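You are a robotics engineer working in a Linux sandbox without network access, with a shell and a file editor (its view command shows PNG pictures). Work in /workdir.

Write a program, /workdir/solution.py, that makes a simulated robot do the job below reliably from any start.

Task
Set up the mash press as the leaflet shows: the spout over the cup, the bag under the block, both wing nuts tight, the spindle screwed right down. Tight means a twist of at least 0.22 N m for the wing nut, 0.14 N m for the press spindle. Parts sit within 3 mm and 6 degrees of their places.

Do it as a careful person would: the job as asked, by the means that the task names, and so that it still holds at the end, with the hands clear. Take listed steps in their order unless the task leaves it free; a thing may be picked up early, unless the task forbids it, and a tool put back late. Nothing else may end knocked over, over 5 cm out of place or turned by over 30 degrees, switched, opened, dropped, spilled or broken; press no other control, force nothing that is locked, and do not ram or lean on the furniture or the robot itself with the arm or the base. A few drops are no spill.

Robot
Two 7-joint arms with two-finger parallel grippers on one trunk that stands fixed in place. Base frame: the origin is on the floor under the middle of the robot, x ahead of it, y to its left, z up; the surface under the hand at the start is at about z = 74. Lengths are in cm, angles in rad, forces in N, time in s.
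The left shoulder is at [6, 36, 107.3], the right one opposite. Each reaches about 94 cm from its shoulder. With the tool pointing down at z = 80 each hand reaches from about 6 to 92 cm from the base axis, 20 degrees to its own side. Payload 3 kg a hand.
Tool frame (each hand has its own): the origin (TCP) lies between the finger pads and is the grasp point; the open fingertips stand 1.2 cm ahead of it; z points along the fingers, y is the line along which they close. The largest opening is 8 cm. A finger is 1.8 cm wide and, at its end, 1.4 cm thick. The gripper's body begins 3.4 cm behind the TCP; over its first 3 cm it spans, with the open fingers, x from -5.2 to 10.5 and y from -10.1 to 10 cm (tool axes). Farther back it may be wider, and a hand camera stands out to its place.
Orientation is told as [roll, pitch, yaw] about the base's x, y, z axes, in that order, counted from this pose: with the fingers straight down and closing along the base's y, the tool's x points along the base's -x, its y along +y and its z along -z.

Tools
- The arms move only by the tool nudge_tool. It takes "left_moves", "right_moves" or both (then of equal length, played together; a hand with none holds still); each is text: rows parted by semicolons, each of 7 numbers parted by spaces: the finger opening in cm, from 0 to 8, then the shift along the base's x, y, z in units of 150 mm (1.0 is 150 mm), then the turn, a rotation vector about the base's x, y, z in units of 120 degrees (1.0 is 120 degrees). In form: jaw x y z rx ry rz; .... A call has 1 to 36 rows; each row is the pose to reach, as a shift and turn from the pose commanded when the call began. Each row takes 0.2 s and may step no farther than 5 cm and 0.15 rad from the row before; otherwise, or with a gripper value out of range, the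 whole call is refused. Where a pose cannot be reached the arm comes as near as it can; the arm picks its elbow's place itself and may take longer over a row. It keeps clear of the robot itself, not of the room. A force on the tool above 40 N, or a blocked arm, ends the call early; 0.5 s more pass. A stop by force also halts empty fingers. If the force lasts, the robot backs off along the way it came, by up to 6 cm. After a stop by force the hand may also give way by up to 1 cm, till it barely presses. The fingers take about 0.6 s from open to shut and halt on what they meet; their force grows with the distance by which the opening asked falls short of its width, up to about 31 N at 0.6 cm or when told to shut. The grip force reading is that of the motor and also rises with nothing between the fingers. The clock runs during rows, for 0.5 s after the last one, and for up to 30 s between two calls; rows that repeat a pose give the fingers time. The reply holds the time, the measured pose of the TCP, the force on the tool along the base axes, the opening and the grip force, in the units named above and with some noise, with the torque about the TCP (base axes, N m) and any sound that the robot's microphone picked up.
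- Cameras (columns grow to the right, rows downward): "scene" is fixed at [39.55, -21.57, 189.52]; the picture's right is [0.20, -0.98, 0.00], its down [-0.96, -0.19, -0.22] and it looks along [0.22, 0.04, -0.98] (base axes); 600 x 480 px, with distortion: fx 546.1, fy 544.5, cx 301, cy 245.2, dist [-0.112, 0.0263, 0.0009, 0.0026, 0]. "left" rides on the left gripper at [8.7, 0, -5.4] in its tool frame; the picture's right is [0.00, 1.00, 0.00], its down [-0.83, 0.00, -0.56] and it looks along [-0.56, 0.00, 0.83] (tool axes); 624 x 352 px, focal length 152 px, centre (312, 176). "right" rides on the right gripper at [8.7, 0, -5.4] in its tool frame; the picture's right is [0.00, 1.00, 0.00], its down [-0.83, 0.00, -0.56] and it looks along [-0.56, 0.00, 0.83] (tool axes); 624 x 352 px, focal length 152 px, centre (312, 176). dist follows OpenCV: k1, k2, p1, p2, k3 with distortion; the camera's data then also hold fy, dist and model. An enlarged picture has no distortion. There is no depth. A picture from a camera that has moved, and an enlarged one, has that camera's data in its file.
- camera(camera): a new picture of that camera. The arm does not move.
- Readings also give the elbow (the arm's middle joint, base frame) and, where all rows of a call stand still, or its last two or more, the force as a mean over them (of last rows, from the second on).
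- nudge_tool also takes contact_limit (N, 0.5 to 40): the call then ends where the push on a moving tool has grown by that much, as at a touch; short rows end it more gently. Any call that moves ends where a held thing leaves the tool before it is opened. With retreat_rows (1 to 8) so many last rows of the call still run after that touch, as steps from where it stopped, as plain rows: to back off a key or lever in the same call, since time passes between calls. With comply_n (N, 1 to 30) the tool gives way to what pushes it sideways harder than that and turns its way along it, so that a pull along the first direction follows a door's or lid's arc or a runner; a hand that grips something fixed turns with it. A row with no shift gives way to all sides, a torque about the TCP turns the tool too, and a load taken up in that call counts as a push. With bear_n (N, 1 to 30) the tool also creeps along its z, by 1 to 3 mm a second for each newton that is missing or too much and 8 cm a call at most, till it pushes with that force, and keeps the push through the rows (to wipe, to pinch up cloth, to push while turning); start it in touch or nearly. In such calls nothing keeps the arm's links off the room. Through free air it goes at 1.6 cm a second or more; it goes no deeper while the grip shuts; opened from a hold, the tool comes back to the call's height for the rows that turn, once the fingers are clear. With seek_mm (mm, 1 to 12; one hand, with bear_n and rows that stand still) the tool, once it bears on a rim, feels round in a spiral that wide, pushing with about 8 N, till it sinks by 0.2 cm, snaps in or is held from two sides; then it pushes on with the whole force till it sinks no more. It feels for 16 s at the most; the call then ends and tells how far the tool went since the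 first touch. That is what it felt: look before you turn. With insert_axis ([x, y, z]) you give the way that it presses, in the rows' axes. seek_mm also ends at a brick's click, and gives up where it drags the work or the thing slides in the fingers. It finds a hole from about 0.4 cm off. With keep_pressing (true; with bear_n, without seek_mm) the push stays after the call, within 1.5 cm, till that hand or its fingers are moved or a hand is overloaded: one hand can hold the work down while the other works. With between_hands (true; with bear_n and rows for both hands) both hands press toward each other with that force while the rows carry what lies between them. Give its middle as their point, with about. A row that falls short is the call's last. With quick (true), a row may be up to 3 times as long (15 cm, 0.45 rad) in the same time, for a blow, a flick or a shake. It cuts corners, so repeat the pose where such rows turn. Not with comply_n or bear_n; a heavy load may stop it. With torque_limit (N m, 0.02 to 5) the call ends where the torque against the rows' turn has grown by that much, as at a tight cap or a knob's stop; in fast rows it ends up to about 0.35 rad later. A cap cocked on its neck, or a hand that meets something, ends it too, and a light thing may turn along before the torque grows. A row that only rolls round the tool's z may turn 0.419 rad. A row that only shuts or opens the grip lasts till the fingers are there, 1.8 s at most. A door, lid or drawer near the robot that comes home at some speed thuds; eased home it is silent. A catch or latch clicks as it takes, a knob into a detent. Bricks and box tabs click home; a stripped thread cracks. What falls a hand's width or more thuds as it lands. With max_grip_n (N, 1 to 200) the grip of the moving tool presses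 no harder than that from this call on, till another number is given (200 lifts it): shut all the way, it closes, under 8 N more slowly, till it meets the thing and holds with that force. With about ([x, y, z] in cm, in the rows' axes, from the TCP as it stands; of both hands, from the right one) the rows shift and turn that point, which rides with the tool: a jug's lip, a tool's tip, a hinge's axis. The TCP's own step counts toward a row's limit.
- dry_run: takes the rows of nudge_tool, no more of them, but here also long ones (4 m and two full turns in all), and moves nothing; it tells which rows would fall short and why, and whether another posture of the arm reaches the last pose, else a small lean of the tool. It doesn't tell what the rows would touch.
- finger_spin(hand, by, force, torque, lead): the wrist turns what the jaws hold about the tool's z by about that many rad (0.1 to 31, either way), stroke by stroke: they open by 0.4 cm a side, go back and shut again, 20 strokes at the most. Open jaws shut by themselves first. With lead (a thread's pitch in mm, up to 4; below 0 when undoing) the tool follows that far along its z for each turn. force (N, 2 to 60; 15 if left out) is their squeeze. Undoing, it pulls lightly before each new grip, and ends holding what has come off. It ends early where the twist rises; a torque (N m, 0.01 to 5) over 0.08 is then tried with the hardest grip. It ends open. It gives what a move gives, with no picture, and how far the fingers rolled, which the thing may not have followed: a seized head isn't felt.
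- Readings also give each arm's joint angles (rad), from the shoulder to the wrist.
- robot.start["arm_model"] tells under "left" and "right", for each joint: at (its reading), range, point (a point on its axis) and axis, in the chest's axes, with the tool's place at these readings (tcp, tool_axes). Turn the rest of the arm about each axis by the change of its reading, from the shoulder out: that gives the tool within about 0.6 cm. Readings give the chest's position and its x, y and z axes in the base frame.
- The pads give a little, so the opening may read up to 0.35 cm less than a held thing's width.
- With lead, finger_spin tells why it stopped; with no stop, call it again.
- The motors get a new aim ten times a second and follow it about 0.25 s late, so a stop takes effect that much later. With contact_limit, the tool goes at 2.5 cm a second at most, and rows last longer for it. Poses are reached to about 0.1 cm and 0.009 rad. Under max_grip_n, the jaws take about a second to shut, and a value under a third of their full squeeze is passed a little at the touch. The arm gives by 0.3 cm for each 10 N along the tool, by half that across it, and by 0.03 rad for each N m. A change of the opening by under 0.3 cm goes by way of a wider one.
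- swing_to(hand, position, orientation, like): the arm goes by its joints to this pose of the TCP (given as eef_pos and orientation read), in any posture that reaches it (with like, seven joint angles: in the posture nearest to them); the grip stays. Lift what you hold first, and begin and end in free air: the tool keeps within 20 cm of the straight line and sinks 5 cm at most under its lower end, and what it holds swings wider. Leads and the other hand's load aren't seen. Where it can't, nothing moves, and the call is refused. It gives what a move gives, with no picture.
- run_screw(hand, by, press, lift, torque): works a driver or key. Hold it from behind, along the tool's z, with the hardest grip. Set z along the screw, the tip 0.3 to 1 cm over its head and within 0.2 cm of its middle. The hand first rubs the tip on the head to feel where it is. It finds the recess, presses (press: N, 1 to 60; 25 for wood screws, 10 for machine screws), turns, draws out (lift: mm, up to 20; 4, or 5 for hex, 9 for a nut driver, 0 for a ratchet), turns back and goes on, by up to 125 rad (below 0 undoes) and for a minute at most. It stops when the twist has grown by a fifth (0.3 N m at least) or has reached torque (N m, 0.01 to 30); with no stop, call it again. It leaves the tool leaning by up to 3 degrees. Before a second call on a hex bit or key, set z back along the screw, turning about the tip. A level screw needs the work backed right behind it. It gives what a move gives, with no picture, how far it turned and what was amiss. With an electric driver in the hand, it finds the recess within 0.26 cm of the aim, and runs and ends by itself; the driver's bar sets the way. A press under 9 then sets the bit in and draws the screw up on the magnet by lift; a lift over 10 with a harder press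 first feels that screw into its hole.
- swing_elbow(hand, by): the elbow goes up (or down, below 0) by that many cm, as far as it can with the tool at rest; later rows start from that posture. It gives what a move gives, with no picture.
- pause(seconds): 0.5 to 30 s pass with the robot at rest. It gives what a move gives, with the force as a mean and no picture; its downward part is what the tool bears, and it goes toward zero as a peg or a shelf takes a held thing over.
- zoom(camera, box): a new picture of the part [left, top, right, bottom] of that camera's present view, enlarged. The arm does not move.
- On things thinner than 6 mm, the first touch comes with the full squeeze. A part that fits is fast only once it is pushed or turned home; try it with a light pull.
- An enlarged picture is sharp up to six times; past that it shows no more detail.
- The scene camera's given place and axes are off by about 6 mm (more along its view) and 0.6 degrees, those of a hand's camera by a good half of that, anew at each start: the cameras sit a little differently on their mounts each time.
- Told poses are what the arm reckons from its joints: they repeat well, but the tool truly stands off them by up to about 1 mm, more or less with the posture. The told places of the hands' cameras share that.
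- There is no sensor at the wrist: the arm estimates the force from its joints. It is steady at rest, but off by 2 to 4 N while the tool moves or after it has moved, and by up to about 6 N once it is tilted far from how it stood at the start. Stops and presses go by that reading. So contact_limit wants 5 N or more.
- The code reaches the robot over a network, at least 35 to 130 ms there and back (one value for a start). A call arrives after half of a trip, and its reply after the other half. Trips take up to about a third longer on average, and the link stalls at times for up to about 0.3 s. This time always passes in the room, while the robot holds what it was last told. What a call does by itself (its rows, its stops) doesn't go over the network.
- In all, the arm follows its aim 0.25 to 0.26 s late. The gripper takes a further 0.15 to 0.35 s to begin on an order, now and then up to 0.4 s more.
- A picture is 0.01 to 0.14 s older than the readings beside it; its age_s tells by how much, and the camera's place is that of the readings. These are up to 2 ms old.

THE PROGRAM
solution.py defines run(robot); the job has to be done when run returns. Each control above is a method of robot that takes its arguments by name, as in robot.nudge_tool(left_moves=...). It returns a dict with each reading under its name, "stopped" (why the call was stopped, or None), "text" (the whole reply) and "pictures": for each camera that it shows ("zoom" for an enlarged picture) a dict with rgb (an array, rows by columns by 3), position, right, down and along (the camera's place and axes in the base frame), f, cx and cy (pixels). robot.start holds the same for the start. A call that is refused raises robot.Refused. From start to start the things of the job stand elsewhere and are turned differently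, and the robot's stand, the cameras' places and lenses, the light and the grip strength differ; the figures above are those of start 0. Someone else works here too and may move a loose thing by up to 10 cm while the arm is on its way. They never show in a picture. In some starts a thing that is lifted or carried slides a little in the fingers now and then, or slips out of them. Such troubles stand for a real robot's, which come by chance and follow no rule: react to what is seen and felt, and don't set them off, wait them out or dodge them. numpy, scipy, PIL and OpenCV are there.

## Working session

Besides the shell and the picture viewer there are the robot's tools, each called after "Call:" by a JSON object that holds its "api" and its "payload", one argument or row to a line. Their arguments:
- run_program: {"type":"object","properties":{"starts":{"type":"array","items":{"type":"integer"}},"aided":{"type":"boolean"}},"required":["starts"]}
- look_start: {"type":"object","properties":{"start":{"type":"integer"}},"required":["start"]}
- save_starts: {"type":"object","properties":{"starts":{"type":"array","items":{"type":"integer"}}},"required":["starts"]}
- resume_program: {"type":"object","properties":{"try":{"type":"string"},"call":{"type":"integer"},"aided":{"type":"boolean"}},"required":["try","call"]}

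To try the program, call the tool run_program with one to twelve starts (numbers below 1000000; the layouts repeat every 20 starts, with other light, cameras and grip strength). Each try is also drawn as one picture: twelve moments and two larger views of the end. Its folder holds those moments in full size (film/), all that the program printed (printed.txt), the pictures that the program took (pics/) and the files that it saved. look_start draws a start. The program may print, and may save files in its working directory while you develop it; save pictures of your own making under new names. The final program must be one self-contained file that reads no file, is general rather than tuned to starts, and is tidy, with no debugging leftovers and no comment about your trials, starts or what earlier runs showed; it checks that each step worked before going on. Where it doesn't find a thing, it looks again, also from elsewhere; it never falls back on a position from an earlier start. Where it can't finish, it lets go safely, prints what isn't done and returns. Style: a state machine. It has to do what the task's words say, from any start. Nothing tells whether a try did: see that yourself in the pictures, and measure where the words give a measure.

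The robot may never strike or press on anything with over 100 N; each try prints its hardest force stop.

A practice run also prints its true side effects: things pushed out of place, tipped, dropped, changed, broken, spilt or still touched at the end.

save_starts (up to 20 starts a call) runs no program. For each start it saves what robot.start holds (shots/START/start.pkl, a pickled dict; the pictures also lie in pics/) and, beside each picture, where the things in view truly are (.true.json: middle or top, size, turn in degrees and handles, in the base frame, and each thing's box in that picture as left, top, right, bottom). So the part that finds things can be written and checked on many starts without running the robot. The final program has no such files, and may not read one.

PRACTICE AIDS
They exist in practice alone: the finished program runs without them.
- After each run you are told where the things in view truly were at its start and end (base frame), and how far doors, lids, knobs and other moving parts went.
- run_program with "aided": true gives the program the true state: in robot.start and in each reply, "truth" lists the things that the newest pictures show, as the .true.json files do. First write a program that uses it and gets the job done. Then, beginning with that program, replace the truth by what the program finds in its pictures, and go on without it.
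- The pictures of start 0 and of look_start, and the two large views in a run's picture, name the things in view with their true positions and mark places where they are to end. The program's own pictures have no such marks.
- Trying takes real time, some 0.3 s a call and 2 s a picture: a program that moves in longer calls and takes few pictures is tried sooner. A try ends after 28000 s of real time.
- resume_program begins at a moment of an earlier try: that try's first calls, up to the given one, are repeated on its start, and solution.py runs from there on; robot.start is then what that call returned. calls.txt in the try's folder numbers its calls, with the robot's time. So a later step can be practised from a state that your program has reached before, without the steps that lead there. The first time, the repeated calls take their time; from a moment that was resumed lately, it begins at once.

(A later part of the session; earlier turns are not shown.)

```bash
cd /workdir; cat src/40_arm.py src/50_scene.py
```

```text
# ---------------------------------------------------------------------------------------- arms

UPPER_ARM, FOREARM, FOREARM_KINK = 32.66, 39.28, 0.211
WRIST_BACK, WRIST_ASIDE, WRIST_MIDDLE = 20.7, 8.8, 0.785
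GIRTHS = np.array([4.6, 4.8, 4.8, 5.2, 5.3, 5.2, 5.0, 5.8, 6.5])


class Link:
    """The robot and its newest readings."""

    def __init__(self, robot):
        self.robot, self.reply = robot, robot.start

    def call(self, control, **arguments):
        try:
            self.reply = getattr(self.robot, control)(**arguments)
        except self.robot.Refused as refusal:
            print(f"{control} was refused: {refusal}")
            self.reply = dict(self.reply, stopped="refused")
        return self.reply


class Hand:
    """One arm with its gripper and camera."""

    def __init__(self, link, side):
        self.link, self.side = link, side
        self.sign = 1 if side == "right" else -1
        start = link.robot.start
        self.shoulder = np.add(start["arm_model"][side]["point"][0], start["chest position"])
        self.jaw = min(8.0, self.width)
        self.aim = self.stance          # the stance last commanded, from which rows are counted
        self.mount = np.eye(4)
        self.white = None
        self.lens = View(start["pictures"][side], self)

    def reading(self, name):
        return np.array(self.link.reply[f"{self.side}_{name}"], float)

    @property
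    def width(self):
        return float(self.reading("gripper_width"))

    @property
    def tool(self):
        turn = Rotation.from_euler("xyz", self.reading("orientation")).as_rotvec()
        return pose(*self.reading("eef_pos"), turn) @ FINGERS_DOWN

    @property
    def stance(self):
        tool = self.tool
        return stance_of(tool, self.bearing(tool) - self.sign * self.reading("joint angles")[6])

    def bearing(self, tool):
        return np.arctan2(*(tool[:3, 3] - self.shoulder)[1::-1])

    def stance_for(self, tool):
        """The stance of a tool pose whose yaw lies well within the wrist's range."""
        return stance_of(tool, self.bearing(tool) + WRIST_MIDDLE * self.sign)

    def posture(self, stance):
        """With the elbow up: the joints' ease (below 0: out of range), and the middles of GIRTHS."""
        tool = tool_pose(stance)
        fingers = tool[:3, 2]
        back = tool[:3, 3] - WRIST_BACK * fingers
        hinge = unit(cross(UP, back - self.shoulder))
        for _ in range(4):
            outward = unit(cross(fingers, hinge))
            wrist = back - WRIST_ASIDE * outward
            reach = np.linalg.norm(wrist - self.shoulder)
            ahead = (wrist - self.shoulder) / reach
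            left = unit(cross(UP, ahead))
            cosine = (FOREARM ** 2 + reach ** 2 - UPPER_ARM ** 2) / (2 * FOREARM * reach)
            dip = np.arccos(min(cosine, 1.0)) + FOREARM_KINK
            forearm = np.cos(dip) * ahead - np.sin(dip) * cross(ahead, left)
            normal = cross(forearm, fingers)
            hinge = unit(0.3 * hinge + 0.7 * unit(normal * np.sign(normal @ left) + 0.02 * left))
        twist = np.arccos(min(hinge @ left, 1.0))
        bend = np.arctan2(normal @ hinge, forearm @ fingers)
        roll = stance[3] - self.bearing(tool)
        roll += wrap(np.arctan2(-tool[:3, 0] @ hinge, -tool[:3, 0] @ outward) - roll)
        ease = min((UPPER_ARM + FOREARM - reach) / 6, (reach - 23) / 8, bend + 0.4, 1.1 - twist,
                   2.75 - abs(roll - WRIST_MIDDLE * self.sign))
        links = [wrist - length * forearm + aside * hinge
                 for length, aside in ((0, 0), (0, 4), (0, 8), (8, 7), (16, 4), (24, 0))]
        return ease, np.array([back + 6 * fingers, back, (back + wrist) / 2, *links])

    def play(self, stances, **options):
        """Sends the stances as rows, in as many calls as it takes; tells why it stopped early."""
        for first in range(0, len(stances), 36):
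            start, rows = tool_pose(self.aim), []
            for stance in stances[first:first + 36]:
                goal = tool_pose(stance)
                turn = Rotation.from_matrix(goal[:3, :3] @ start[:3, :3].T).as_rotvec()
                row = [self.jaw, *(goal - start)[:3, 3] / 15.0, *turn / np.radians(120)]
                rows.append(" ".join(f"{value:.5f}" for value in row))
            reply = self.link.call("nudge_tool", **{f"{self.side}_moves": ";".join(rows)}, **options)
            if reply["stopped"] or not self.is_at(stance, 0.5):
                self.aim = self.stance
            else:
                self.aim = stance + 0.3 * (self.stance - stance)
            if reply["stopped"]:
                return reply["stopped"]
        return None

    def move(self, *stances, step=4.0, **options):
        """Goes through the stances in straight lines."""
        return self.play(between([self.aim, *stances], step, 0.13) + [stances[-1]], **options)

    def lift_elbow(self):
        """Brings the elbow back over the line from shoulder to wrist, as posture() takes it to be."""
        tool = self.tool
        sideways = unit(cross(UP, carry(tool, -WRIST_BACK * UP) - self.shoulder))
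        if abs((self.reading("elbow") - self.shoulder) @ sideways) > 9:
            self.link.call("swing_elbow", hand=self.side, by=20)

    def is_at(self, stance, within=0.3):
        error = self.stance - stance
        return np.linalg.norm(error[:3]) < within and np.abs(error[3:]).max() < 0.04

    def set_jaw(self, jaw, **options):
        self.jaw = jaw
        self.play([self.aim], **options)

    def holds(self, hold):
        return abs(self.width - hold.width) < min(0.55, 0.6 * hold.width)

    def roll_to(self, stance, **options):
        """Turns the upright tool about its own axis, which may go in longer steps."""
        return self.play(between([self.aim, stance], 1.0, 0.35), **options)

    def twist(self):
        """The torque with which a gripped screw resists tightening, as a mean of readings at rest."""
        readings = [self.reading("ft_torque")[2]]
        while len(readings) < 4 and np.mean(readings) > 0.3:
            self.link.call("pause", seconds=0.5)
            readings.append(self.reading("ft_torque")[2])
        return np.mean(readings)

    def look(self, points=None):
        """A picture, enlarged so that it just holds the points; without points, a wide one."""
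        size = np.array(self.lens.rgb.shape[1::-1])
        middle, share = size * (0.5, 0.3125), 0.625
        if points is not None:
            pixels = self.lens.project(carry(self.lens.tool @ inverse(self.tool), points)).clip(0, size)
            low, high = pixels.min(axis=0), pixels.max(axis=0)
            share = np.clip(((high - low + 24) / size).max(), 0.25, 1.0)
            middle = ((low + high) / 2).clip(size * share / 2, size * (1 - share / 2))
        corners = np.rint([middle - size * share / 2, middle + size * share / 2])
        reply = self.link.robot.zoom(camera=self.side, box=[int(value) for value in corners.ravel()])
        return View(reply["pictures"]["zoom"], self)


# --------------------------------------------------------------------------------------- scene

SURE = 0.5      # the belief that it takes to find a thing
LIKELY = 0.35   # and to confirm one where it is expected


@dataclass
class Thread:
    """How a part is screwed down."""
    pitch: float
    torque: float               # the reading to stop at, well above what counts as tight
    hold: Hold


NUT_THREAD = Thread(0.125, 0.6, Hold(yawed(PI / 2, z=1.6), 1.8, 5.5))
SPINDLE_THREAD = Thread(0.3, 0.45, Hold(pose(z=9.5), 4.55, 6.2, 20))


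@dataclass(eq=False)
class Thing:
    """Something on the table. A part of the press also has a seat, in the press's frame."""
    name: str
    seat: np.ndarray = None
    guide: "Thing" = None       # what it is centred on
    mouth: float = 0.0          # this far above its seat it enters its guide
    caught: float = 0.0         # from this far above its seat it slides home by itself
    drop: float = 0.0           # this far above its seat it is let go at the latest
    thread: Thread = None
    place: np.ndarray = None
    tight: bool = False
    done: bool = False
    setbacks: int = 0
    failures: list = field(default_factory=list)    # tool poses that came to nothing

    @property
    def kind(self):
        return KINDS[self.name]

    @property
    def keyed(self):
        """Whether it matters how it is turned in its seat."""
        return self.name in ("pan", "beam")

    @property
    def press_on(self):
        return 0.0 if self.name == "bag" else 0.3


class Scene:
    """All that is known to stand on the table."""

    def __init__(self):
        press = self.press = Thing("press", np.eye(4))
        barrel = Thing("barrel", pose(z=4.9), press, 0.6, 0.35)
        beam = Thing("beam", pose(z=SHOULDER), press, 3.6, 3.25)
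        self.parts = [
            Thing("cup", pose(RING, z=0.6), press, 0.5, 0.3),
            Thing("pan", pose(z=BED), press, 0.7, 0.4),
            barrel,
            Thing("bag", pose(z=5.4), barrel, 6.1, 4.0, 3.4),
            Thing("block", pose(z=10.6), barrel, 0.9, 0.55),
            beam,
            *[Thing("nut", pose(y=y, z=18.0), press, 1.6, 1.2, 0.7, NUT_THREAD) for y in (-POST, POST)],
            Thing("spindle", pose(z=14.2), beam, 4.6, 2.0, 1.2, SPINDLE_THREAD),
        ]
        others = [Thing(name) for name in ("leaflet", "leaflet", "new stone", "old stone", "holder")]
        self.things = [self.press, *others, *self.parts]

    def seat_of(self, part):
        """Where the part is to end: as in the leaflet, but centred on its guide as that stands."""
        nominal = self.press.place @ part.guide.seat
        return pose(*(part.guide.place - nominal)[:2, 3]) @ self.press.place @ part.seat

    def known(self, *but):
        return [thing for thing in self.things if thing not in but and thing.place is not None]

    def solids(self, *but):
        return [solid for thing in self.known(*but) for solid in placed(thing.kind.pieces, thing.place)]

    def cloud(self, *but):
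        return np.concatenate([carry(thing.place, thing.kind.cloud) for thing in self.known(*but)])

    def find(self, thing, views):
        """Looks for the thing in the pictures, among all else that is known."""
        others = self.solids(thing)
        found = [place for merit, place in search(views, thing.kind, others) if merit > SURE
                 and np.mean(distance(others, carry(place, thing.kind.skin)) < 0.1) < 0.25]
        thing.place = found[0] if found else None
        return thing.place is not None

    def find_all(self, views):
        """Large things go first, as they explain what would pass for small ones."""
        for thing in sorted(self.things, key=lambda thing: -thing.kind.size):
            if thing.place is None:
                self.find(thing, views)
```

```bash
cd /workdir; cat src/60_plan.py; cat hooks.py; cat build.sh
```

```text
# ------------------------------------------------------------------------------------ planning

PITCHES = 0.15 * np.arange(-5, 6)
FAR = 2.0
HOVER = 6.0
STAGING_COST = 1.0


def gap_to(pieces, tool, points):
    """How near the points come to pieces that ride with the tool; FAR at the most."""
    local = (points - tool[:3, 3]) @ tool[:3, :3]
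    local = local[(local[:, 2] > -10.4 - FAR) & (np.abs(local[:, 1]) < 10.2 + FAR)
                  & (np.abs(local[:, 0] - 2.85) < 8.05 + FAR) & (local[:, 2] < 1.2 + FAR)]
    return distance(placed(pieces), local).min(initial=FAR)


def lowest(pieces, tool):
    """The height above the table of the lowest corner of boxes that ride with the tool."""
    return min(tool[2] @ piece.frame[:, 3] - np.abs(tool[2, :3]) @ piece.half for piece in pieces) - TABLE


def detours(start, goal):
    """The stops of ways to the goal: straight, or in a curve to come in from one side."""
    yield [start, goal]
    for radius, angle, aside in product((11, 18), np.arange(12) * PI / 6, (-9, 0, 9)):
        gate = shifted(goal, radius * np.cos(angle), radius * np.sin(angle))
        bend = shifted((start + gate) / 2, *unit((gate - start)[1::-1]) * (aside, -aside))
        if all(41 < x < 86 and -52 < y < max(start[1], goal[1]) + 3 for x, y in (gate[:2], bend[:2])):
            yield [start, bend, gate, goal]


class Relief:
    """The height of what stands on the table, each thing taken 1.1 cm wider all round."""
    CORNER, CELL = np.array([0.0, -120.0]), 0.25

    def __init__(self, points):
        heights = np.zeros((520, 800), np.float32)
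        np.maximum.at(heights, self.cells(points), points[:, 2] - TABLE)
        self.heights = cv2.dilate(heights, cv2.getStructuringElement(cv2.MORPH_ELLIPSE, (9, 9)))

    def cells(self, points):
        cells = ((points[..., :2] - self.CORNER) / self.CELL).astype(int).clip(0, (519, 799))
        return cells[..., 0], cells[..., 1]

    def under(self, points):
        return self.heights[self.cells(points)]


@dataclass
class Plan:
    """One pick and place: to the thing's seat, or to a better spot on the table."""
    hand: Hand
    hold: Hold
    grasp: np.ndarray           # the stance in which the thing is gripped
    held: np.ndarray            # the thing's pose in the tool frame once it is gripped
    cost: float
    release: np.ndarray = None  # the stance in which it is let go
    seats: bool = False
    seen: np.ndarray = None     # the thing's pose in the tool frame by its outline alone
    misses: int = 0


class Planner:
    """Chooses grasps and paths for one thing, keeping clear of all the others."""

    def __init__(self, scene, thing=None):
        self.scene, self.thing = scene, thing
        self.points = scene.cloud(thing)
        self.tree = cKDTree(self.points)

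    def room(self, hand, stance, pieces, load=None):
        """The joints' ease and the clearance of arm, hand and load (points in the tool frame)."""
        ease, links = hand.posture(stance)
        tool = tool_pose(stance)
        if ease < 0.03 or lowest(pieces, tool) < 0.15:
            return -1.0, -1.0
        beside = np.minimum(self.tree.query(links, distance_upper_bound=12)[0], links[:, 2] - TABLE)
        gaps = [gap_to(pieces, tool, self.points), (beside - GIRTHS).min() / (1.5 + lean_of(stance))]
        if load is not None:
            gaps.append(self.tree.query(carry(tool, load), distance_upper_bound=FAR)[0].min())
        return ease, min(gaps)

    def cost(self, hand, stance, hold):
        """The risk of a stance with open fingers; endless where it is out of the question."""
        ease, gap = self.room(hand, stance, hold.gripper)
        if gap < 0.12:
            return np.inf
        return (1.5 * max(0.5 - ease, 0) + 0.5 * max(1 / gap - 1 / 1.3, 0)
                + 0.02 * abs(stance[3] - hand.bearing(tool_pose(stance)) - 0.4 * hand.sign))

    def reaches(self, hands, place):
        """Ways to grip the thing at this place, not yet checked, the plainest first."""
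        plans = []
        for hold in self.thing.kind.holds:
            frame = place @ hold.frame
            slope = np.arcsin(np.clip(frame[2, 0], -1, 1))
            for side, pitch in product((-1, 1), PITCHES if abs(slope) < 0.35 else ()):
                tool = (yawed(yaw_of(frame), *frame[:3, 3]) @ pose(turn=(0, -slope, 0))
                        @ pose(turn=(pitch, 0, 0)) @ yawed(side * PI / 2) @ FINGERS_DOWN @ pose(z=-hold.back))
                lift = max(hold.floor + 0.25 - lowest(hold.gripper[:6], tool), 0.0)
                tool[2, 3] += lift
                for skew in hold.skews if lift < 0.8 else ():
                    turned = yawed(skew, *frame[:2, 3]) @ pose(*-frame[:2, 3]) @ tool
                    failed = sum(np.linalg.norm((turned - other)[:3] * (8, 8, 8, 1)) < 4
                                 for other in self.thing.failures)
                    cost = hold.risk + 0.8 * (abs(pitch) + abs(skew) + lift) + 0.6 * failed
                    plans += [Plan(hand, hold, hand.stance_for(turned), inverse(tool) @ place,
                                   cost + 0.3 * (hand.sign < 0)) for hand in hands]
        return sorted(plans, key=lambda plan: plan.cost)

    def grasp_cost(self, plan, place):
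        """The cost of a plan with the risk of its grasp added."""
        own = carry(place, self.thing.kind.cloud)
        cost = self.cost(plan.hand, plan.grasp, plan.hold)
        if np.isinf(cost) or gap_to(plan.hold.gripper, tool_pose(plan.grasp), own) < 0.1:
            return np.inf
        if plan.hand.posture(shifted(plan.grasp, z=HOVER))[0] < 0:
            return np.inf
        return plan.cost + cost

    def best_release(self, plan, places):
        """The cost and the stance of the best way to put the held thing at one of these places."""
        options = [(np.inf, None)]
        for place in places:
            stance = plan.hand.stance_for(place @ inverse(plan.held))
            if lean_of(stance) < 0.85 and plan.hand.posture(shifted(stance, z=HOVER))[0] > 0:
                options.append((self.cost(plan.hand, stance, plan.hold) + lean_of(stance), stance))
        return min(options, key=lambda option: option[0])

    def direct(self, hand, place, limit=np.inf):
        """The best plan that takes the thing from this place to its seat, if any is below limit."""
        seat = self.scene.seat_of(self.thing) @ pose(z=self.thing.drop)
        step = {"pan": 2 * PI, "beam": PI}.get(self.thing.name, PI / 16)
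        seats = [seat @ yawed(yaw) for yaw in np.arange(0, 2 * PI, step)]
        best, known = None, {}
        for plan in self.reaches([hand], place):
            if plan.hold.seats and plan.cost < limit and (cost := self.grasp_cost(plan, place)) < limit:
                key = (plan.held[:3, 2:] if len(seats) > 2 else plan.held).round(2).tobytes()
                if key not in known:
                    known[key] = self.best_release(plan, seats)
                cost += known[key][0] + 4 * max(plan.held[0, 2] - 0.2, 0)   # its foot is to stay in view
                if cost < limit:
                    limit = cost
                    best = replace(plan, cost=limit, release=known[key][1], seats=True)
        return best

    def spots(self, start):
        """Free spots on the table within easy reach of the right hand, the best first."""
        grid = np.array(list(product(range(44, 66, 2), range(-50, 14, 2))), float)
        free = cKDTree(self.points[:, :2]).query(grid)[0]
        merit = np.minimum(free, 13) - 0.06 * np.linalg.norm(grid - start, axis=1)
        merit -= 0.1 * np.abs(grid[:, 0] - 54)
        spots = []
        for spot in grid[np.argsort(-merit)]:
            if all(np.linalg.norm(spot - other) > 7 for other in spots):
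                spots.append(spot)
        return spots[:5]

    def staged(self, plan, right):
        """The plan with a spot on the table added, from which the right hand can go on."""
        kind, place = self.thing.kind, tool_pose(plan.grasp) @ plan.held
        middle = carry(place, kind.cloud).mean(axis=0)
        best = None
        for spot in self.spots(middle[:2]):
            moved = [yawed(yaw, *spot) @ pose(*-middle[:2]) @ place for yaw in np.arange(12) * PI / 6]
            moved = [other for other in moved
                     if self.tree.query(carry(other, kind.cloud), distance_upper_bound=FAR)[0].min() > 1.5]
            for places in [[other] for other in moved] if kind.period_at(place) else [moved]:
                cost, release = self.best_release(plan, places)
                limit = (best.cost if best else 99.0) - plan.cost - cost
                onward = limit > 0 and self.direct(right, places[0], limit)
                if onward:
                    best = replace(plan, cost=plan.cost + cost + onward.cost, release=release)
            if best:
                return best
        return None

    def plan(self, hands):
        """The best next pick and place for the thing; None if there is none."""
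        right, place = hands[0], self.thing.place
        direct = self.direct(right, place)
        if direct and direct.cost < STAGING_COST + 0.6:
            return direct
        grasps = []
        for plan in self.reaches(hands, place):
            if len(grasps) < 3 or plan.cost < grasps[2].cost:
                grasps = sorted([*grasps, replace(plan, cost=self.grasp_cost(plan, place))],
                                key=lambda plan: plan.cost)
        for plan in grasps[:3]:
            staged = np.isfinite(plan.cost) and self.staged(plan, right)
            if staged:
                return direct if direct and direct.cost < staged.cost + STAGING_COST else staged
        return direct

    def path(self, hand, goal, held=None):
        """Stances that lead to the goal; None if there is no way."""
        start, pieces = hand.stance, gripper(max(hand.jaw, hand.width))
        load = None if held is None else carry(held, self.thing.kind.skin)
        low = [] if held is None else self.low_ways(start, goal, pieces, load)
        for floor, gap, choice in ((2.0, 1.0, low), (7.0, 1.5, self.high_ways(hand, start, goal))):
            for ways in choice:
                if all(self.passable(hand, stance, pieces, load, floor, gap)
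                       for stance in between(ways, 2.0, 0.2)):
                    return [*ways, goal]
        return None

    def passable(self, hand, stance, pieces, load, floor, gap):
        tool = tool_pose(stance)
        bottom = lowest(pieces, tool) if load is None else carry(tool, load)[:, 2].min() - TABLE
        return bottom > floor and self.room(hand, stance, pieces, load)[1] > gap

    @staticmethod
    def high_ways(hand, start, goal):
        """Ways up, across and down, the lowest first."""
        middle = stance_at(*hand.shoulder[:2] + 56 * unit((start + goal)[:2] / 2 - hand.shoulder[:2]),
                           0.0, (start[3] + goal[3]) / 2)
        for stops, height in product(([start, goal], [start, middle, goal]), TABLE + np.arange(10, 39, 4)):
            yield [np.r_[stop[:2], max(stop[2], height), stop[3:]] for stop in stops]

    def low_ways(self, start, goal, pieces, load):
        """Ways on which a load stays low and over bare table; where a fall does least harm first."""
        relief, body = Relief(self.points), np.vstack([load, skin(pieces, 1.5)[0]])
        options = []
        for stops in detours(start * (1, 1, 0, 1, 1, 1), goal * (1, 1, 0, 1, 1, 1)):
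            ways = np.array([stops[0], *between(stops, 2.0, 0.13)])
            points = np.array([carry(tool_pose(stance), body) for stance in ways])
            ground = relief.under(points)
            for floor in (3.0, 8.0, 14.0):
                need = TABLE + (np.maximum(ground + 2.0, floor) - points[..., 2]).max(axis=1)
                need = np.maximum(ndimage.maximum_filter1d(need, 3), np.r_[start[2], 0 * need[2:], goal[2]])
                heights = np.minimum(np.maximum.accumulate(need), np.maximum.accumulate(need[::-1])[::-1])
                fall = heights + points[:, :len(load), 2].min(axis=1) - TABLE
                harm = np.where(ground[:, :len(load)].max(axis=1) > 0, 3 * fall + 5, fall)
                rows = 1 + np.abs(np.diff(heights, prepend=start[2])) / 4
                rows[-1] += (heights[-1] - goal[2]) / 4
                options.append((harm @ rows, np.c_[ways[:, :2], heights, ways[:, 3:]]))
        return [ways for _, ways in sorted(options, key=lambda option: option[0])]


# ================= DEV HOOKS =================
import pickle, os, time, json, sys
np.set_printoptions(precision=2, suppress=True, linewidth=200)
def vec(P): return np.r_[P[:3,3],np.degrees(Rotation.from_matrix(P[:3,:3]).as_rotvec())]
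_print=print; LOG=open('log.txt','w') if 'runs' in os.getcwd() else None
def log(*a):
    if LOG: _print(*a,file=LOG,flush=True)
def print(*a):
    log(*a)
    if not str(a[0]).startswith((' ','==')): _print(*a)
class Spy:
    def __init__(s,robot,n=0): s.r=robot; s.start=robot.start; s.Refused=robot.Refused; s.n=n; s.truth=None
    def __getattr__(s,name):
        def f(**k):
            r=getattr(s.r,name)(**k); s.n+=1
            if r.get('truth') is not None: s.truth=r['truth']
            if name=='nudge_tool':
                h='left' if 'left_moves' in k else 'right'; rows=k[h+'_moves'].count(';')+1
                extra=[l for l in r['text'].split('\n') if not l.startswith(('time','left_','right_','chest','left joints','right joints','stopped'))]
                log(f"   #{s.n} t={r['time']:.0f} {h[0]} n{rows} p={r[h+'_eef_pos']} o={r[h+'_orientation']} F={r[h+'_ft_force']} Tz={r[h+'_ft_torque'][2]} w={r[h+'_gripper_width']} el={r[h+'_elbow'][2]:.0f} q5={r[h+'_joint angles'][4]:.1f}",(r['stopped'] or '')[:110],*extra)
            elif name=='swing_elbow': log(f"   #{s.n} elbow {r[k['hand']+'_elbow']} q5={r[k['hand']+'_joint angles'][4]:.1f}",r['stopped'])
            return r
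        return f
VIEWS=[]
_look=Hand.look
def look(self,points=None):
    v=_look(self,points); spy=self.link.robot
    VIEWS.append(dict(n=spy.n,side=self.side,tool=v.tool,width=self.width,rgb=v.rgb.astype(np.uint8),focal=v.focal,centre=v.centre,told=v.told,truth=spy.truth))
    v.n=spy.n
    return v
Hand.look=look
_belief=belief
LOUD=[True]
def belief(views,kind,place,screens=()):
    b=_belief(views,kind,place,screens)
    if sys._getframe(1).f_code.co_name!='search' or 'self' in sys._getframe(1).f_locals: print(f'   belief {b:.2f} edge {edge_match(views,kind,place,screens):.2f} colour {colour_match(views,kind,place,screens):.2f} spill {spill(views,kind,place,screens):.2f} views',[v.n for v in views])
    return b
NAMES={'cup':'drip cup','pan':'drip pan','barrel':'perforated barrel','bag':'cassava mash bag','block':'pressing block','beam':'cross beam','nut':'wing nut','spindle':'press spindle'}
MID={'cup':(0,0,1.8),'pan':(-1.7,0,1),'barrel':(0,0,3.3),'bag':(0,0,2.6),'block':(0,0,1.8),'beam':(0,0,1.4),'nut':(0,0,1.2),'spindle':(0,0,5)}
def vs_truth(job,place):
    c=carry(place,np.array(MID[job.part.name],float)); T=[t for t in job.link.robot.truth or [] if t['name']==NAMES[job.part.name]]
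    if not T: return f'{c}'
    t=min(T,key=lambda t:np.linalg.norm(t['centre']-c)); return f"{c} tilt {np.degrees(tilt_of(place)):.1f} | true {t['centre']} yaw {t['yaw']} tilt {t['tilt']} err {c-t['centre']}"
def note(self,seen=None,place=None,slid=None,change=None,**k):
    if slid is not None: print('   held',vs_truth(self,place),f'slid {slid:.2f} change',vec(change),'\n   own ',vs_truth(self,seen))
    elif seen is not None: print('   seen',vs_truth(self,seen),'off seat',vec(inverse(place)@seen))
    for a,b in k.items(): print('   ',a,b)
Job.note=note
def snapshot(job,state):
    st=job.part and job.step and dict(vars(job.step),hand=job.step.hand.side,hold=job.part.kind.holds.index(job.step.hold) if job.step.hold in job.part.kind.holds else None)
    return dict(n=job.link.robot.n,state=state.name,tours=job.tours,part=job.part and job.scene.parts.index(job.part),step=st,
        hands={h.side:(h.mount,h.white,h.jaw) for h in job.hands},
        things=[{k:getattr(t,k) for k in('place','tight','done','setbacks')}|dict(failures=list(t.failures)) for t in job.scene.things])
def restore(job,s):
    job.tours=s['tours']; job.part=None if s['part'] is None else job.scene.parts[s['part']]
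    for h in job.hands: h.mount,h.white,h.jaw=s['hands'][h.side]; h.aim=h.stance
    for t,d in zip(job.scene.things,s['things']): vars(t).update(d)
    if s['step'] and s['step']['hold'] is not None:
        job.step=Plan(**dict(s['step'],hand=job.right if s['step']['hand']=='right' else job.left,hold=job.part.kind.holds[s['step']['hold']]))
    return State[s['state']]
def run(robot):
    spy=Spy(robot); snaps=[]; state=State.SURVEY
    cfg=json.load(open('/workdir/dev.json'))
    if robot.start['time']>0.5:
        old=pickle.load(open(f"/workdir/runs/{cfg['try']}/snaps.pkl",'rb')); s=[s for s in old if s['n']==cfg['call']][cfg.get('which',0)]
        first=pickle.load(open('/workdir/shots/0/start.pkl','rb')); spy.n=cfg['call']
        spy.start=pickle.load(open(f"/workdir/runs/{cfg['try']}/first.pkl",'rb'))
        job=Job(spy); job.link.call('pause',seconds=0.5); state=restore(job,s)
    else: job=Job(spy)
    pickle.dump(spy.start,open('first.pkl','wb'))
    for name in State:
        if name is State.END: continue
        def wrapped(f=getattr(job,name.name.lower()),name=name):
            snaps.append(snapshot(job,name)); pickle.dump(snaps,open('snaps.pkl','wb'))
            print(f"== {name.name} {job.part.name if job.part else ''} @{spy.n} t={job.link.reply['time']:.0f}")
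            if [name.name,job.part and job.part.name]==cfg.get('stop'): return State.END
            t0=time.process_time(); nxt=f()
            if name is State.SURVEY: print('   found',[(t.name,None if t.place is None else vec(t.place)[[0,1,5]].round(1).tolist()) for t in job.scene.things],'\n   press',vec(job.scene.press.place) if job.scene.press.place is not None else None,'mount',vec(job.right.mount))
            if name is State.PLAN and job.step: p=job.step; print(f"   plan {p.hand.side} hold {job.part.kind.holds.index(p.hold)} cost {p.cost:.1f} grasp {p.grasp} release {p.release} seats {p.seats} cpu {time.process_time()-t0:.1f}")
            if name in(State.APPROACH,State.GRIP,State.SEARCH) and job.part.place is not None: print('   place',vs_truth(job,job.part.place))
            if name is State.SEAT and job.part.guide.name!='press': print('   guide',vec(job.part.guide.place))
            return nxt
        setattr(job,name.name.lower(),wrapped)
    try: job.run(state) if state is not State.SURVEY else job.run()
    finally: pickle.dump(VIEWS,open('views.pkl','wb'))
#!/bin/bash
cd /workdir; cat src/*.py > solution.py; [ "$1" = dev ] && cat hooks.py >> solution.py; python -c "import solution" && wc -l solution.py
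```

```bash
cd /workdir; cat src/70_job.py
```

```text
# ------------------------------------------------------------------------------------- the job

State = Enum("State", "SURVEY CHOOSE SEARCH PLAN APPROACH GRIP CARRY SET_DOWN SEAT INSPECT SCREW FINISH END")

# Stances from which the hands overlook the table: x, y, yaw, pitch.
TOURS = {
    "left": [(50, 14, 0.0, 0.25), (72, 8, -0.3, 0.0), (64, 14, -1.57, 0.1), (66, 10, -3.0, 0.2)],
    "right": [(50, -32, 0.0, 0.25), (66, -66, -0.2, 0.0), (76, -46, 0.0, 0.0), (74, -18, 0.3, 0.1),
              (64, -28, 1.57, 0.0), (72, -38, 3.0, 0.15), (62, -22, -1.3, 0.0)],
}
# Where to aim beside a seat after one miss, after two, and so on.
ASIDE = [(0.0, 0.0)] + [(radius * np.cos(angle), radius * np.sin(angle))
                        for radius in (0.13, 0.28) for angle in np.arange(6) * PI / 3]
MAX_SETBACKS = 6
TOUCH = 7.0
GRIPPED = (0.5, 0.5, 0.0, 0.0, 0.0, 0.03)
SHAKEN = (0.3, 0.3, 0.3, 0.005, 0.005, 0.005)
IN_FINGERS = (0.3, 0.1, 0.3, 0.05, 0.15, 0.05)
ANY_WAY = (0.5, 0.5, 0.5, 0.05, 0.05, 0.3)


class Job:
    """The state machine: each state is a method that returns the next state."""

    def __init__(self, robot):
        self.link = Link(robot)
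        self.hands = self.right, self.left = Hand(self.link, "right"), Hand(self.link, "left")
        self.scene = Scene()
        self.part = self.step = None
        self.tours = 0

    def run(self, state=State.SURVEY):
        while state is not State.END:
            state = getattr(self, state.name.lower())()

    def setback(self, why, state):
        """Goes on in that state, unless this part has had its share of trouble."""
        print(f"{self.part.name}: {why}")
        self.part.setbacks += 1
        return state if self.part.setbacks <= MAX_SETBACKS else State.FINISH

    def park(self, hand):
        home = stance_at(34, -50 * hand.sign, TABLE + 38)
        if not hand.is_at(home, 2.0):
            here = hand.stance
            path = self.scene.known() and Planner(self.scene).path(hand, home)
            hand.move(*path or [shifted(here, z=max(home[2] - here[2], 0)), home])

    @property
    def lookout(self):
        """The stance from which the left hand's camera sees the press from the side."""
        return stance_at(*self.scene.press.place[:2, 3] + (-11, 30), TABLE + 30, -1.22, -0.8)

    def man_lookout(self):
        """Takes the left hand to its lookout, if the right one leaves room; tells whether it is there."""
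        if not self.left.is_at(self.lookout) and self.right.stance[1] < self.lookout[1] - 20:
            self.left.lift_elbow()
            if path := Planner(self.scene).path(self.left, self.lookout):
                self.left.move(*path)
        return self.left.is_at(self.lookout)

    def side_view(self, points, screens):
        """A picture from the lookout, its camera's pose put right by the press in it."""
        press = self.scene.press
        posts = press.kind.skin[press.kind.skin[:, 2] > 9]
        view = self.left.look(np.vstack([points, carry(press.place, posts)]))
        seen = refine([view], press.kind, press.place, self.scene.solids(press) + screens, 0.5, SHAKEN)
        view.told = press.place @ inverse(seen) @ view.told
        return view

    def travel(self, hand, goal, held=None):
        """Takes the hand to the goal over all that is on the table; tells whether it got there."""
        if hand is self.left:
            self.park(self.right)
        elif not (self.left.is_at(self.lookout) and goal[1] < self.lookout[1] - 20):
            self.park(self.left)
        hand.lift_elbow()
        path = Planner(self.scene, None if held is None else self.part).path(hand, goal, held)
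        return bool(path) and not hand.move(*path) and hand.is_at(goal)

    def look_round(self, hand, place, height, points=None, turns=(-0.5, 1.1)):
        """Pictures from several sides, taken with the hand that high over the place."""
        reach = place[:2, 3] - hand.shoulder[:2]
        x, y = hand.shoulder[:2] + unit(reach) * min(np.linalg.norm(reach), 74)
        yaws = hand.bearing(place) + hand.sign * np.array(turns)
        if abs(yaws[0] - hand.stance[3]) > abs(yaws[-1] - hand.stance[3]):
            yaws = yaws[::-1]
        return [hand.look(points) for yaw in yaws
                if self.travel(hand, stance_at(x, y, TABLE + height, yaw))]

    def tour(self, hand):
        """Pictures of the hand's side of the table; each tour takes them from other places."""
        x0, y0, z0, yaw0 = ((0, 0, 32, 0.0), (-4, 5, 33, 0.3), (-3, -5, 35, -0.3))[self.tours % 3]
        views = []
        for x, y, yaw, pitch in TOURS[hand.side]:
            hand.move(stance_at(x + x0, y + y0, TABLE + z0, yaw + yaw0, pitch), step=4.8)
            views.append(hand.look())
        if hand.white is None:
            hand.white = table_grey(views)
        return views

    def gauge_press(self, views):
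        """Measures the press from all round, and by it how the cameras sit on the hands."""
        press = self.scene.press
        for slack in (0.8, 0.5):
            press.place = refine(views[self.right], press.kind, press.place, (), slack, mount_of=self.right)
        close = self.look_round(self.right, press.place, STUD_TIP + 7, carry(press.place, press.kind.skin),
                                (np.arange(4) - 1) * PI / 2)
        press.place = refine(views[self.right] + close, press.kind, press.place, (), 0.2, mount_of=self.right)
        for slack in (0.8, 0.5):
            refine(views[self.left], press.kind, press.place, (), slack, FIXED, mount_of=self.left)

    def survey(self):
        """Finds all that is not yet seated."""
        views = {}
        for hand, other in ((self.left, self.right), (self.right, self.left)):
            self.park(other)
            if self.scene.known():
                self.park(hand)
            views[hand] = self.tour(hand)
        self.tours += 1
        if self.scene.press.place is None:
            if not self.scene.find(self.scene.press, views[self.right]):
                return State.SURVEY if self.tours < 3 else State.FINISH
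            self.gauge_press(views)
        for part in self.scene.parts:
            if not part.done:
                part.place = None
        self.scene.find_all(views[self.right] + views[self.left])
        return State.CHOOSE

    def choose(self):
        self.part = next((part for part in self.scene.parts if not part.done), None)
        if self.part is None:
            return State.FINISH
        if self.part.place is None:
            print(f"{self.part.name}: not found on the table")
            return State.INSPECT
        return State.PLAN

    def search(self):
        """Looks for the part round the place where it was last known to be."""
        hand = self.left if self.part.place[1, 3] > 15 else self.right
        views = self.look_round(hand, self.part.place, 27)
        return State.PLAN if views and self.scene.find(self.part, views) else State.SURVEY

    def plan(self):
        self.step = Planner(self.scene, self.part).plan(self.hands)
        return State.APPROACH if self.step else self.setback("no way to grip it", State.SURVEY)

    def approach(self):
        """Takes the open hand over the part, and looks whether and where exactly it lies."""
        part, step, hand = self.part, self.step, self.step.hand
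        if part.thread and step.seats:
            self.man_lookout()
        hand.jaw = step.hold.opening
        if not self.travel(hand, shifted(step.grasp, z=HOVER)):
            part.failures.append(tool_pose(step.grasp))
            return self.setback("could not get over it", State.SEARCH)
        views, others = [hand.look(carry(part.place, part.kind.halo_and_skin))], self.scene.solids(part)
        place = refine(views, part.kind, part.place, others, 0.8)
        if belief(views, part.kind, place, others) < LIKELY:
            return self.setback("it is not where it was", State.SEARCH)
        step.grasp = stance_of(place @ inverse(part.place) @ tool_pose(step.grasp), step.grasp[3])
        part.place = place
        if np.isinf(Planner(self.scene, part).grasp_cost(step, place)):
            return self.setback("no room for the fingers", State.PLAN)
        return State.GRIP

    def grip(self):
        """Lowers the fingers round the part, shuts them and measures how it sits in them."""
        part, step, hand = self.part, self.step, self.step.hand
        hand.lift_elbow()
        blocked = (hand.move(shifted(step.grasp, z=HOVER - 0.5), shifted(step.grasp, z=2.5), contact_limit=TOUCH)
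                   or hand.move(step.grasp, step=0.3, contact_limit=TOUCH))
        if not blocked and hand.is_at(step.grasp):
            hand.set_jaw(0.0, max_grip_n=step.hold.force)
            if hand.holds(step.hold):
                place, others = hand.tool @ step.held, self.scene.solids(part)
                views = [hand.look(carry(place, part.kind.halo_and_skin))]
                part.place = refine(views, part.kind, place, others, 0.3, GRIPPED)
                step.held = inverse(hand.tool) @ part.place
                step.seen = inverse(hand.tool) @ refine(views, part.kind, part.place, others, 0.0,
                                                        IN_FINGERS, hand.tool)
                return State.CARRY
            hand.set_jaw(step.hold.opening)
        part.failures.append(tool_pose(step.grasp))
        hand.move(shifted(hand.aim, z=HOVER))
        return self.setback("could not grip it", State.SEARCH)

    def carry(self):
        part, step, hand = self.part, self.step, self.step.hand
        height = part.mouth - part.drop + 2.5 if step.seats else 2.0
        arrived = self.travel(hand, shifted(step.release, z=height), step.held)
        if not hand.holds(step.hold):
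            return self.lost(State.SEARCH)
        if not arrived:
            return self.put_back("could not carry it over")
        return State.SEAT if step.seats else State.SET_DOWN

    def lost(self, state):
        hand = self.step.hand
        self.part.place = hand.tool @ self.step.held
        hand.set_jaw(self.step.hold.opening)
        return self.setback("it slipped from the fingers", state)

    def put_back(self, why):
        """Sends the held part back to where it was taken; failing that, it goes down right here."""
        step = self.step
        print(f"{self.part.name}: {why}")
        self.part.setbacks += 1
        self.part.failures.append(tool_pose(step.grasp))
        if step.release is step.grasp:
            step.release = np.r_[step.hand.stance[:2], step.grasp[2], step.hand.stance[3:]]
            return State.SET_DOWN
        step.release, step.seats = step.grasp, False
        return State.CARRY

    def let_go(self):
        hand, opening = self.step.hand, self.step.hold.opening
        hand.set_jaw(opening)
        self.part.place = hand.tool @ self.step.held
        hand.move(shifted(hand.aim, z=1.5), step=0.75)

    def set_down(self):
        hand = self.step.hand
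        hand.lift_elbow()
        hand.move(shifted(self.step.release, z=-0.2), step=0.3, contact_limit=TOUCH)
        self.let_go()
        return State.SEARCH if self.part.setbacks <= MAX_SETBACKS else State.FINISH

    def sight(self):
        """Looks whether the held part has slid in the fingers, and where a loose guide stands."""
        part, step, hand, guide = self.part, self.step, self.step.hand, self.part.guide
        part.place, loose = hand.tool @ step.seen, guide is not self.scene.press
        points, near = carry(part.place, part.kind.halo_and_skin), carry(guide.place, guide.kind.skin)
        near = near[np.linalg.norm((near - part.place[:3, 3])[:, :2], axis=1) < 6 * loose]
        views = [hand.look(np.vstack([points, near]))]
        fingers = views[0].fingers
        if part.thread and self.man_lookout():
            views.append(self.side_view(points, fingers))
        seen = inverse(hand.tool) @ refine(views, part.kind, part.place, self.scene.solids(part) + fingers,
                                           0.5, IN_FINGERS, hand.tool)
        slid = np.linalg.norm(carry(seen, part.kind.skin) - carry(step.seen, part.kind.skin), axis=1).max()
        self.note(slid=slid, change=inverse(step.seen) @ seen, place=hand.tool @ step.held, seen=hand.tool @ seen)
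        if len(views) > 1:
            step.held = step.seen = seen
        elif slid > 0.3:
            step.held, step.seen = seen @ inverse(step.seen) @ step.held, seen
        part.place = hand.tool @ step.held
        if loose:
            guide.place = refine(views, guide.kind, guide.place, self.scene.solids(guide) + fingers, 0.2, SLIDING)

    def seat(self):
        """Lowers the held part home by touch; after a miss it rises to aim a little aside."""
        part, step, hand = self.part, self.step, self.step.hand
        hand.lift_elbow()
        self.sight()
        seat = self.scene.seat_of(part)
        turn = yaw_of(inverse(seat) @ part.place)
        turn -= wrap(turn, part.kind.period) if part.keyed else 0.0
        goal = shifted(stance_of(seat @ yawed(turn) @ inverse(step.held), hand.stance[3]), *ASIDE[step.misses])
        hand.move(shifted(goal, z=part.mouth + 1.6))
        hand.move(shifted(goal, z=part.mouth + 0.7), step=0.25, contact_limit=TOUCH)
        hand.move(shifted(goal, z=part.drop - part.press_on), step=0.25, contact_limit=TOUCH)
        if hand.holds(step.hold) and hand.stance[2] - goal[2] < part.caught:
            self.let_go()
            return State.INSPECT
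        if hand.holds(step.hold):
            hand.move(shifted(goal, z=part.mouth + 2.0), step=0.6)
        if not hand.holds(step.hold):
            return self.lost(State.INSPECT)
        step.misses += 1
        return State.SEAT if step.misses < len(ASIDE) else self.put_back("it does not go in")

    def note(self, **things):
        pass

    def inspect(self):
        """Looks whether the part sits in its seat, and for a screw, how far down it is."""
        part, kind = self.part, self.part.kind
        seat, others = self.scene.seat_of(part), self.scene.solids(part)
        rises = spaced(0.0, part.mouth, 0.6)
        points = np.vstack([carry(seat @ pose(z=rise), kind.halo_and_skin) for rise in rises])
        views = self.look_round(self.right, seat, max(points[:, 2].max() - TABLE, STUD_TIP + 1) + 3, points)
        yaws = [0.0] if part.name == "beam" else kind.yaws(seat)
        place = likeliest(views, kind, [seat @ yawed(yaw, z=rise) for yaw, rise in product(yaws, rises)],
                          others, 0.15)
        if part.name != "bag":      # in the barrel it shows no edges that could be measured
            place = refine(views, kind, place, others, 0.4, ANY_WAY)
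        self.note(seen=place, place=seat)
        if belief(views, kind, place, others) < LIKELY:
            if part.place is None:
                return self.setback("it is not in its seat", State.SURVEY)
            return self.setback("it is not in its seat", State.SEARCH)
        error = inverse(seat) @ place
        part.place = place if kind.period else place @ yawed(-yaw_of(place))
        if part.thread and error[2, 3] < part.caught:
            if not part.tight:
                return State.SCREW
            if error[2, 3] > 0.35:
                part.tight = False
                return self.setback("it is not right down", State.SCREW)
        elif (np.hypot(*error[:2, 3]) > 0.3 or error[2, 3] > 0.35 or tilt_of(error) > 0.07
              or part.keyed and abs(yaw_of(error)) > 0.07):
            return self.setback("it sits askew", State.PLAN)
        part.done = True
        return State.CHOOSE

    def screw(self):
        """Turns the part by half turns, gripping anew for each, till it is tight."""
        part, hand, thread = self.part, self.right, self.part.thread
        lowest_grip = self.scene.seat_of(part) @ thread.hold.frame
        grip = part.place @ thread.hold.frame
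        last, floor = hand.bearing(grip) - 0.7, lowest_grip[2, 3]
        stance = stance_at(*lowest_grip[:2, 3], np.clip(grip[2, 3], floor, floor + part.drop),
                           last + (yaw_of(grip) + PI / 2 - last) % PI)
        hand.jaw = thread.hold.opening
        if (not self.travel(hand, shifted(stance, z=4)) or hand.move(shifted(stance, z=1), contact_limit=TOUCH)
                or hand.move(stance, step=0.25, contact_limit=TOUCH)):
            return self.setback("could not get the fingers round it", State.INSPECT)
        for _ in range(24):
            if stance[3] < last + 0.3:
                hand.set_jaw(thread.hold.opening)
                stance[3] += PI
                hand.roll_to(stance)
            hand.set_jaw(0.0, max_grip_n=thread.hold.force)
            if not hand.holds(thread.hold):
                break
            stance[2:4] = max(stance[2] - thread.pitch * (stance[3] - last) / (2 * PI), floor), last
            if hand.roll_to(stance, torque_limit=0.3):
                stance[3] = hand.aim[3]
                part.tight = self.tighten(stance, thread.torque)
                if part.tight:
                    break
        hand.set_jaw(thread.hold.opening)
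        hand.move(shifted(hand.aim, z=4))
        return State.INSPECT if part.tight else self.setback("it did not get tight", State.INSPECT)

    def tighten(self, stance, torque):
        """Turns the stance on in small steps till the twist is there; tells whether it came."""
        for _ in range(15):
            if self.right.twist() > torque:
                return True
            stance[3] -= 0.06
            self.right.roll_to(stance)
        return False

    def finish(self):
        for hand in self.hands:
            self.park(hand)
        left = [part.name for part in self.scene.parts if not part.done]
        print("Not done: " + ", ".join(left) if left else "The press is set up.")
        return State.END


def run(robot):
    Job(robot).run()
```

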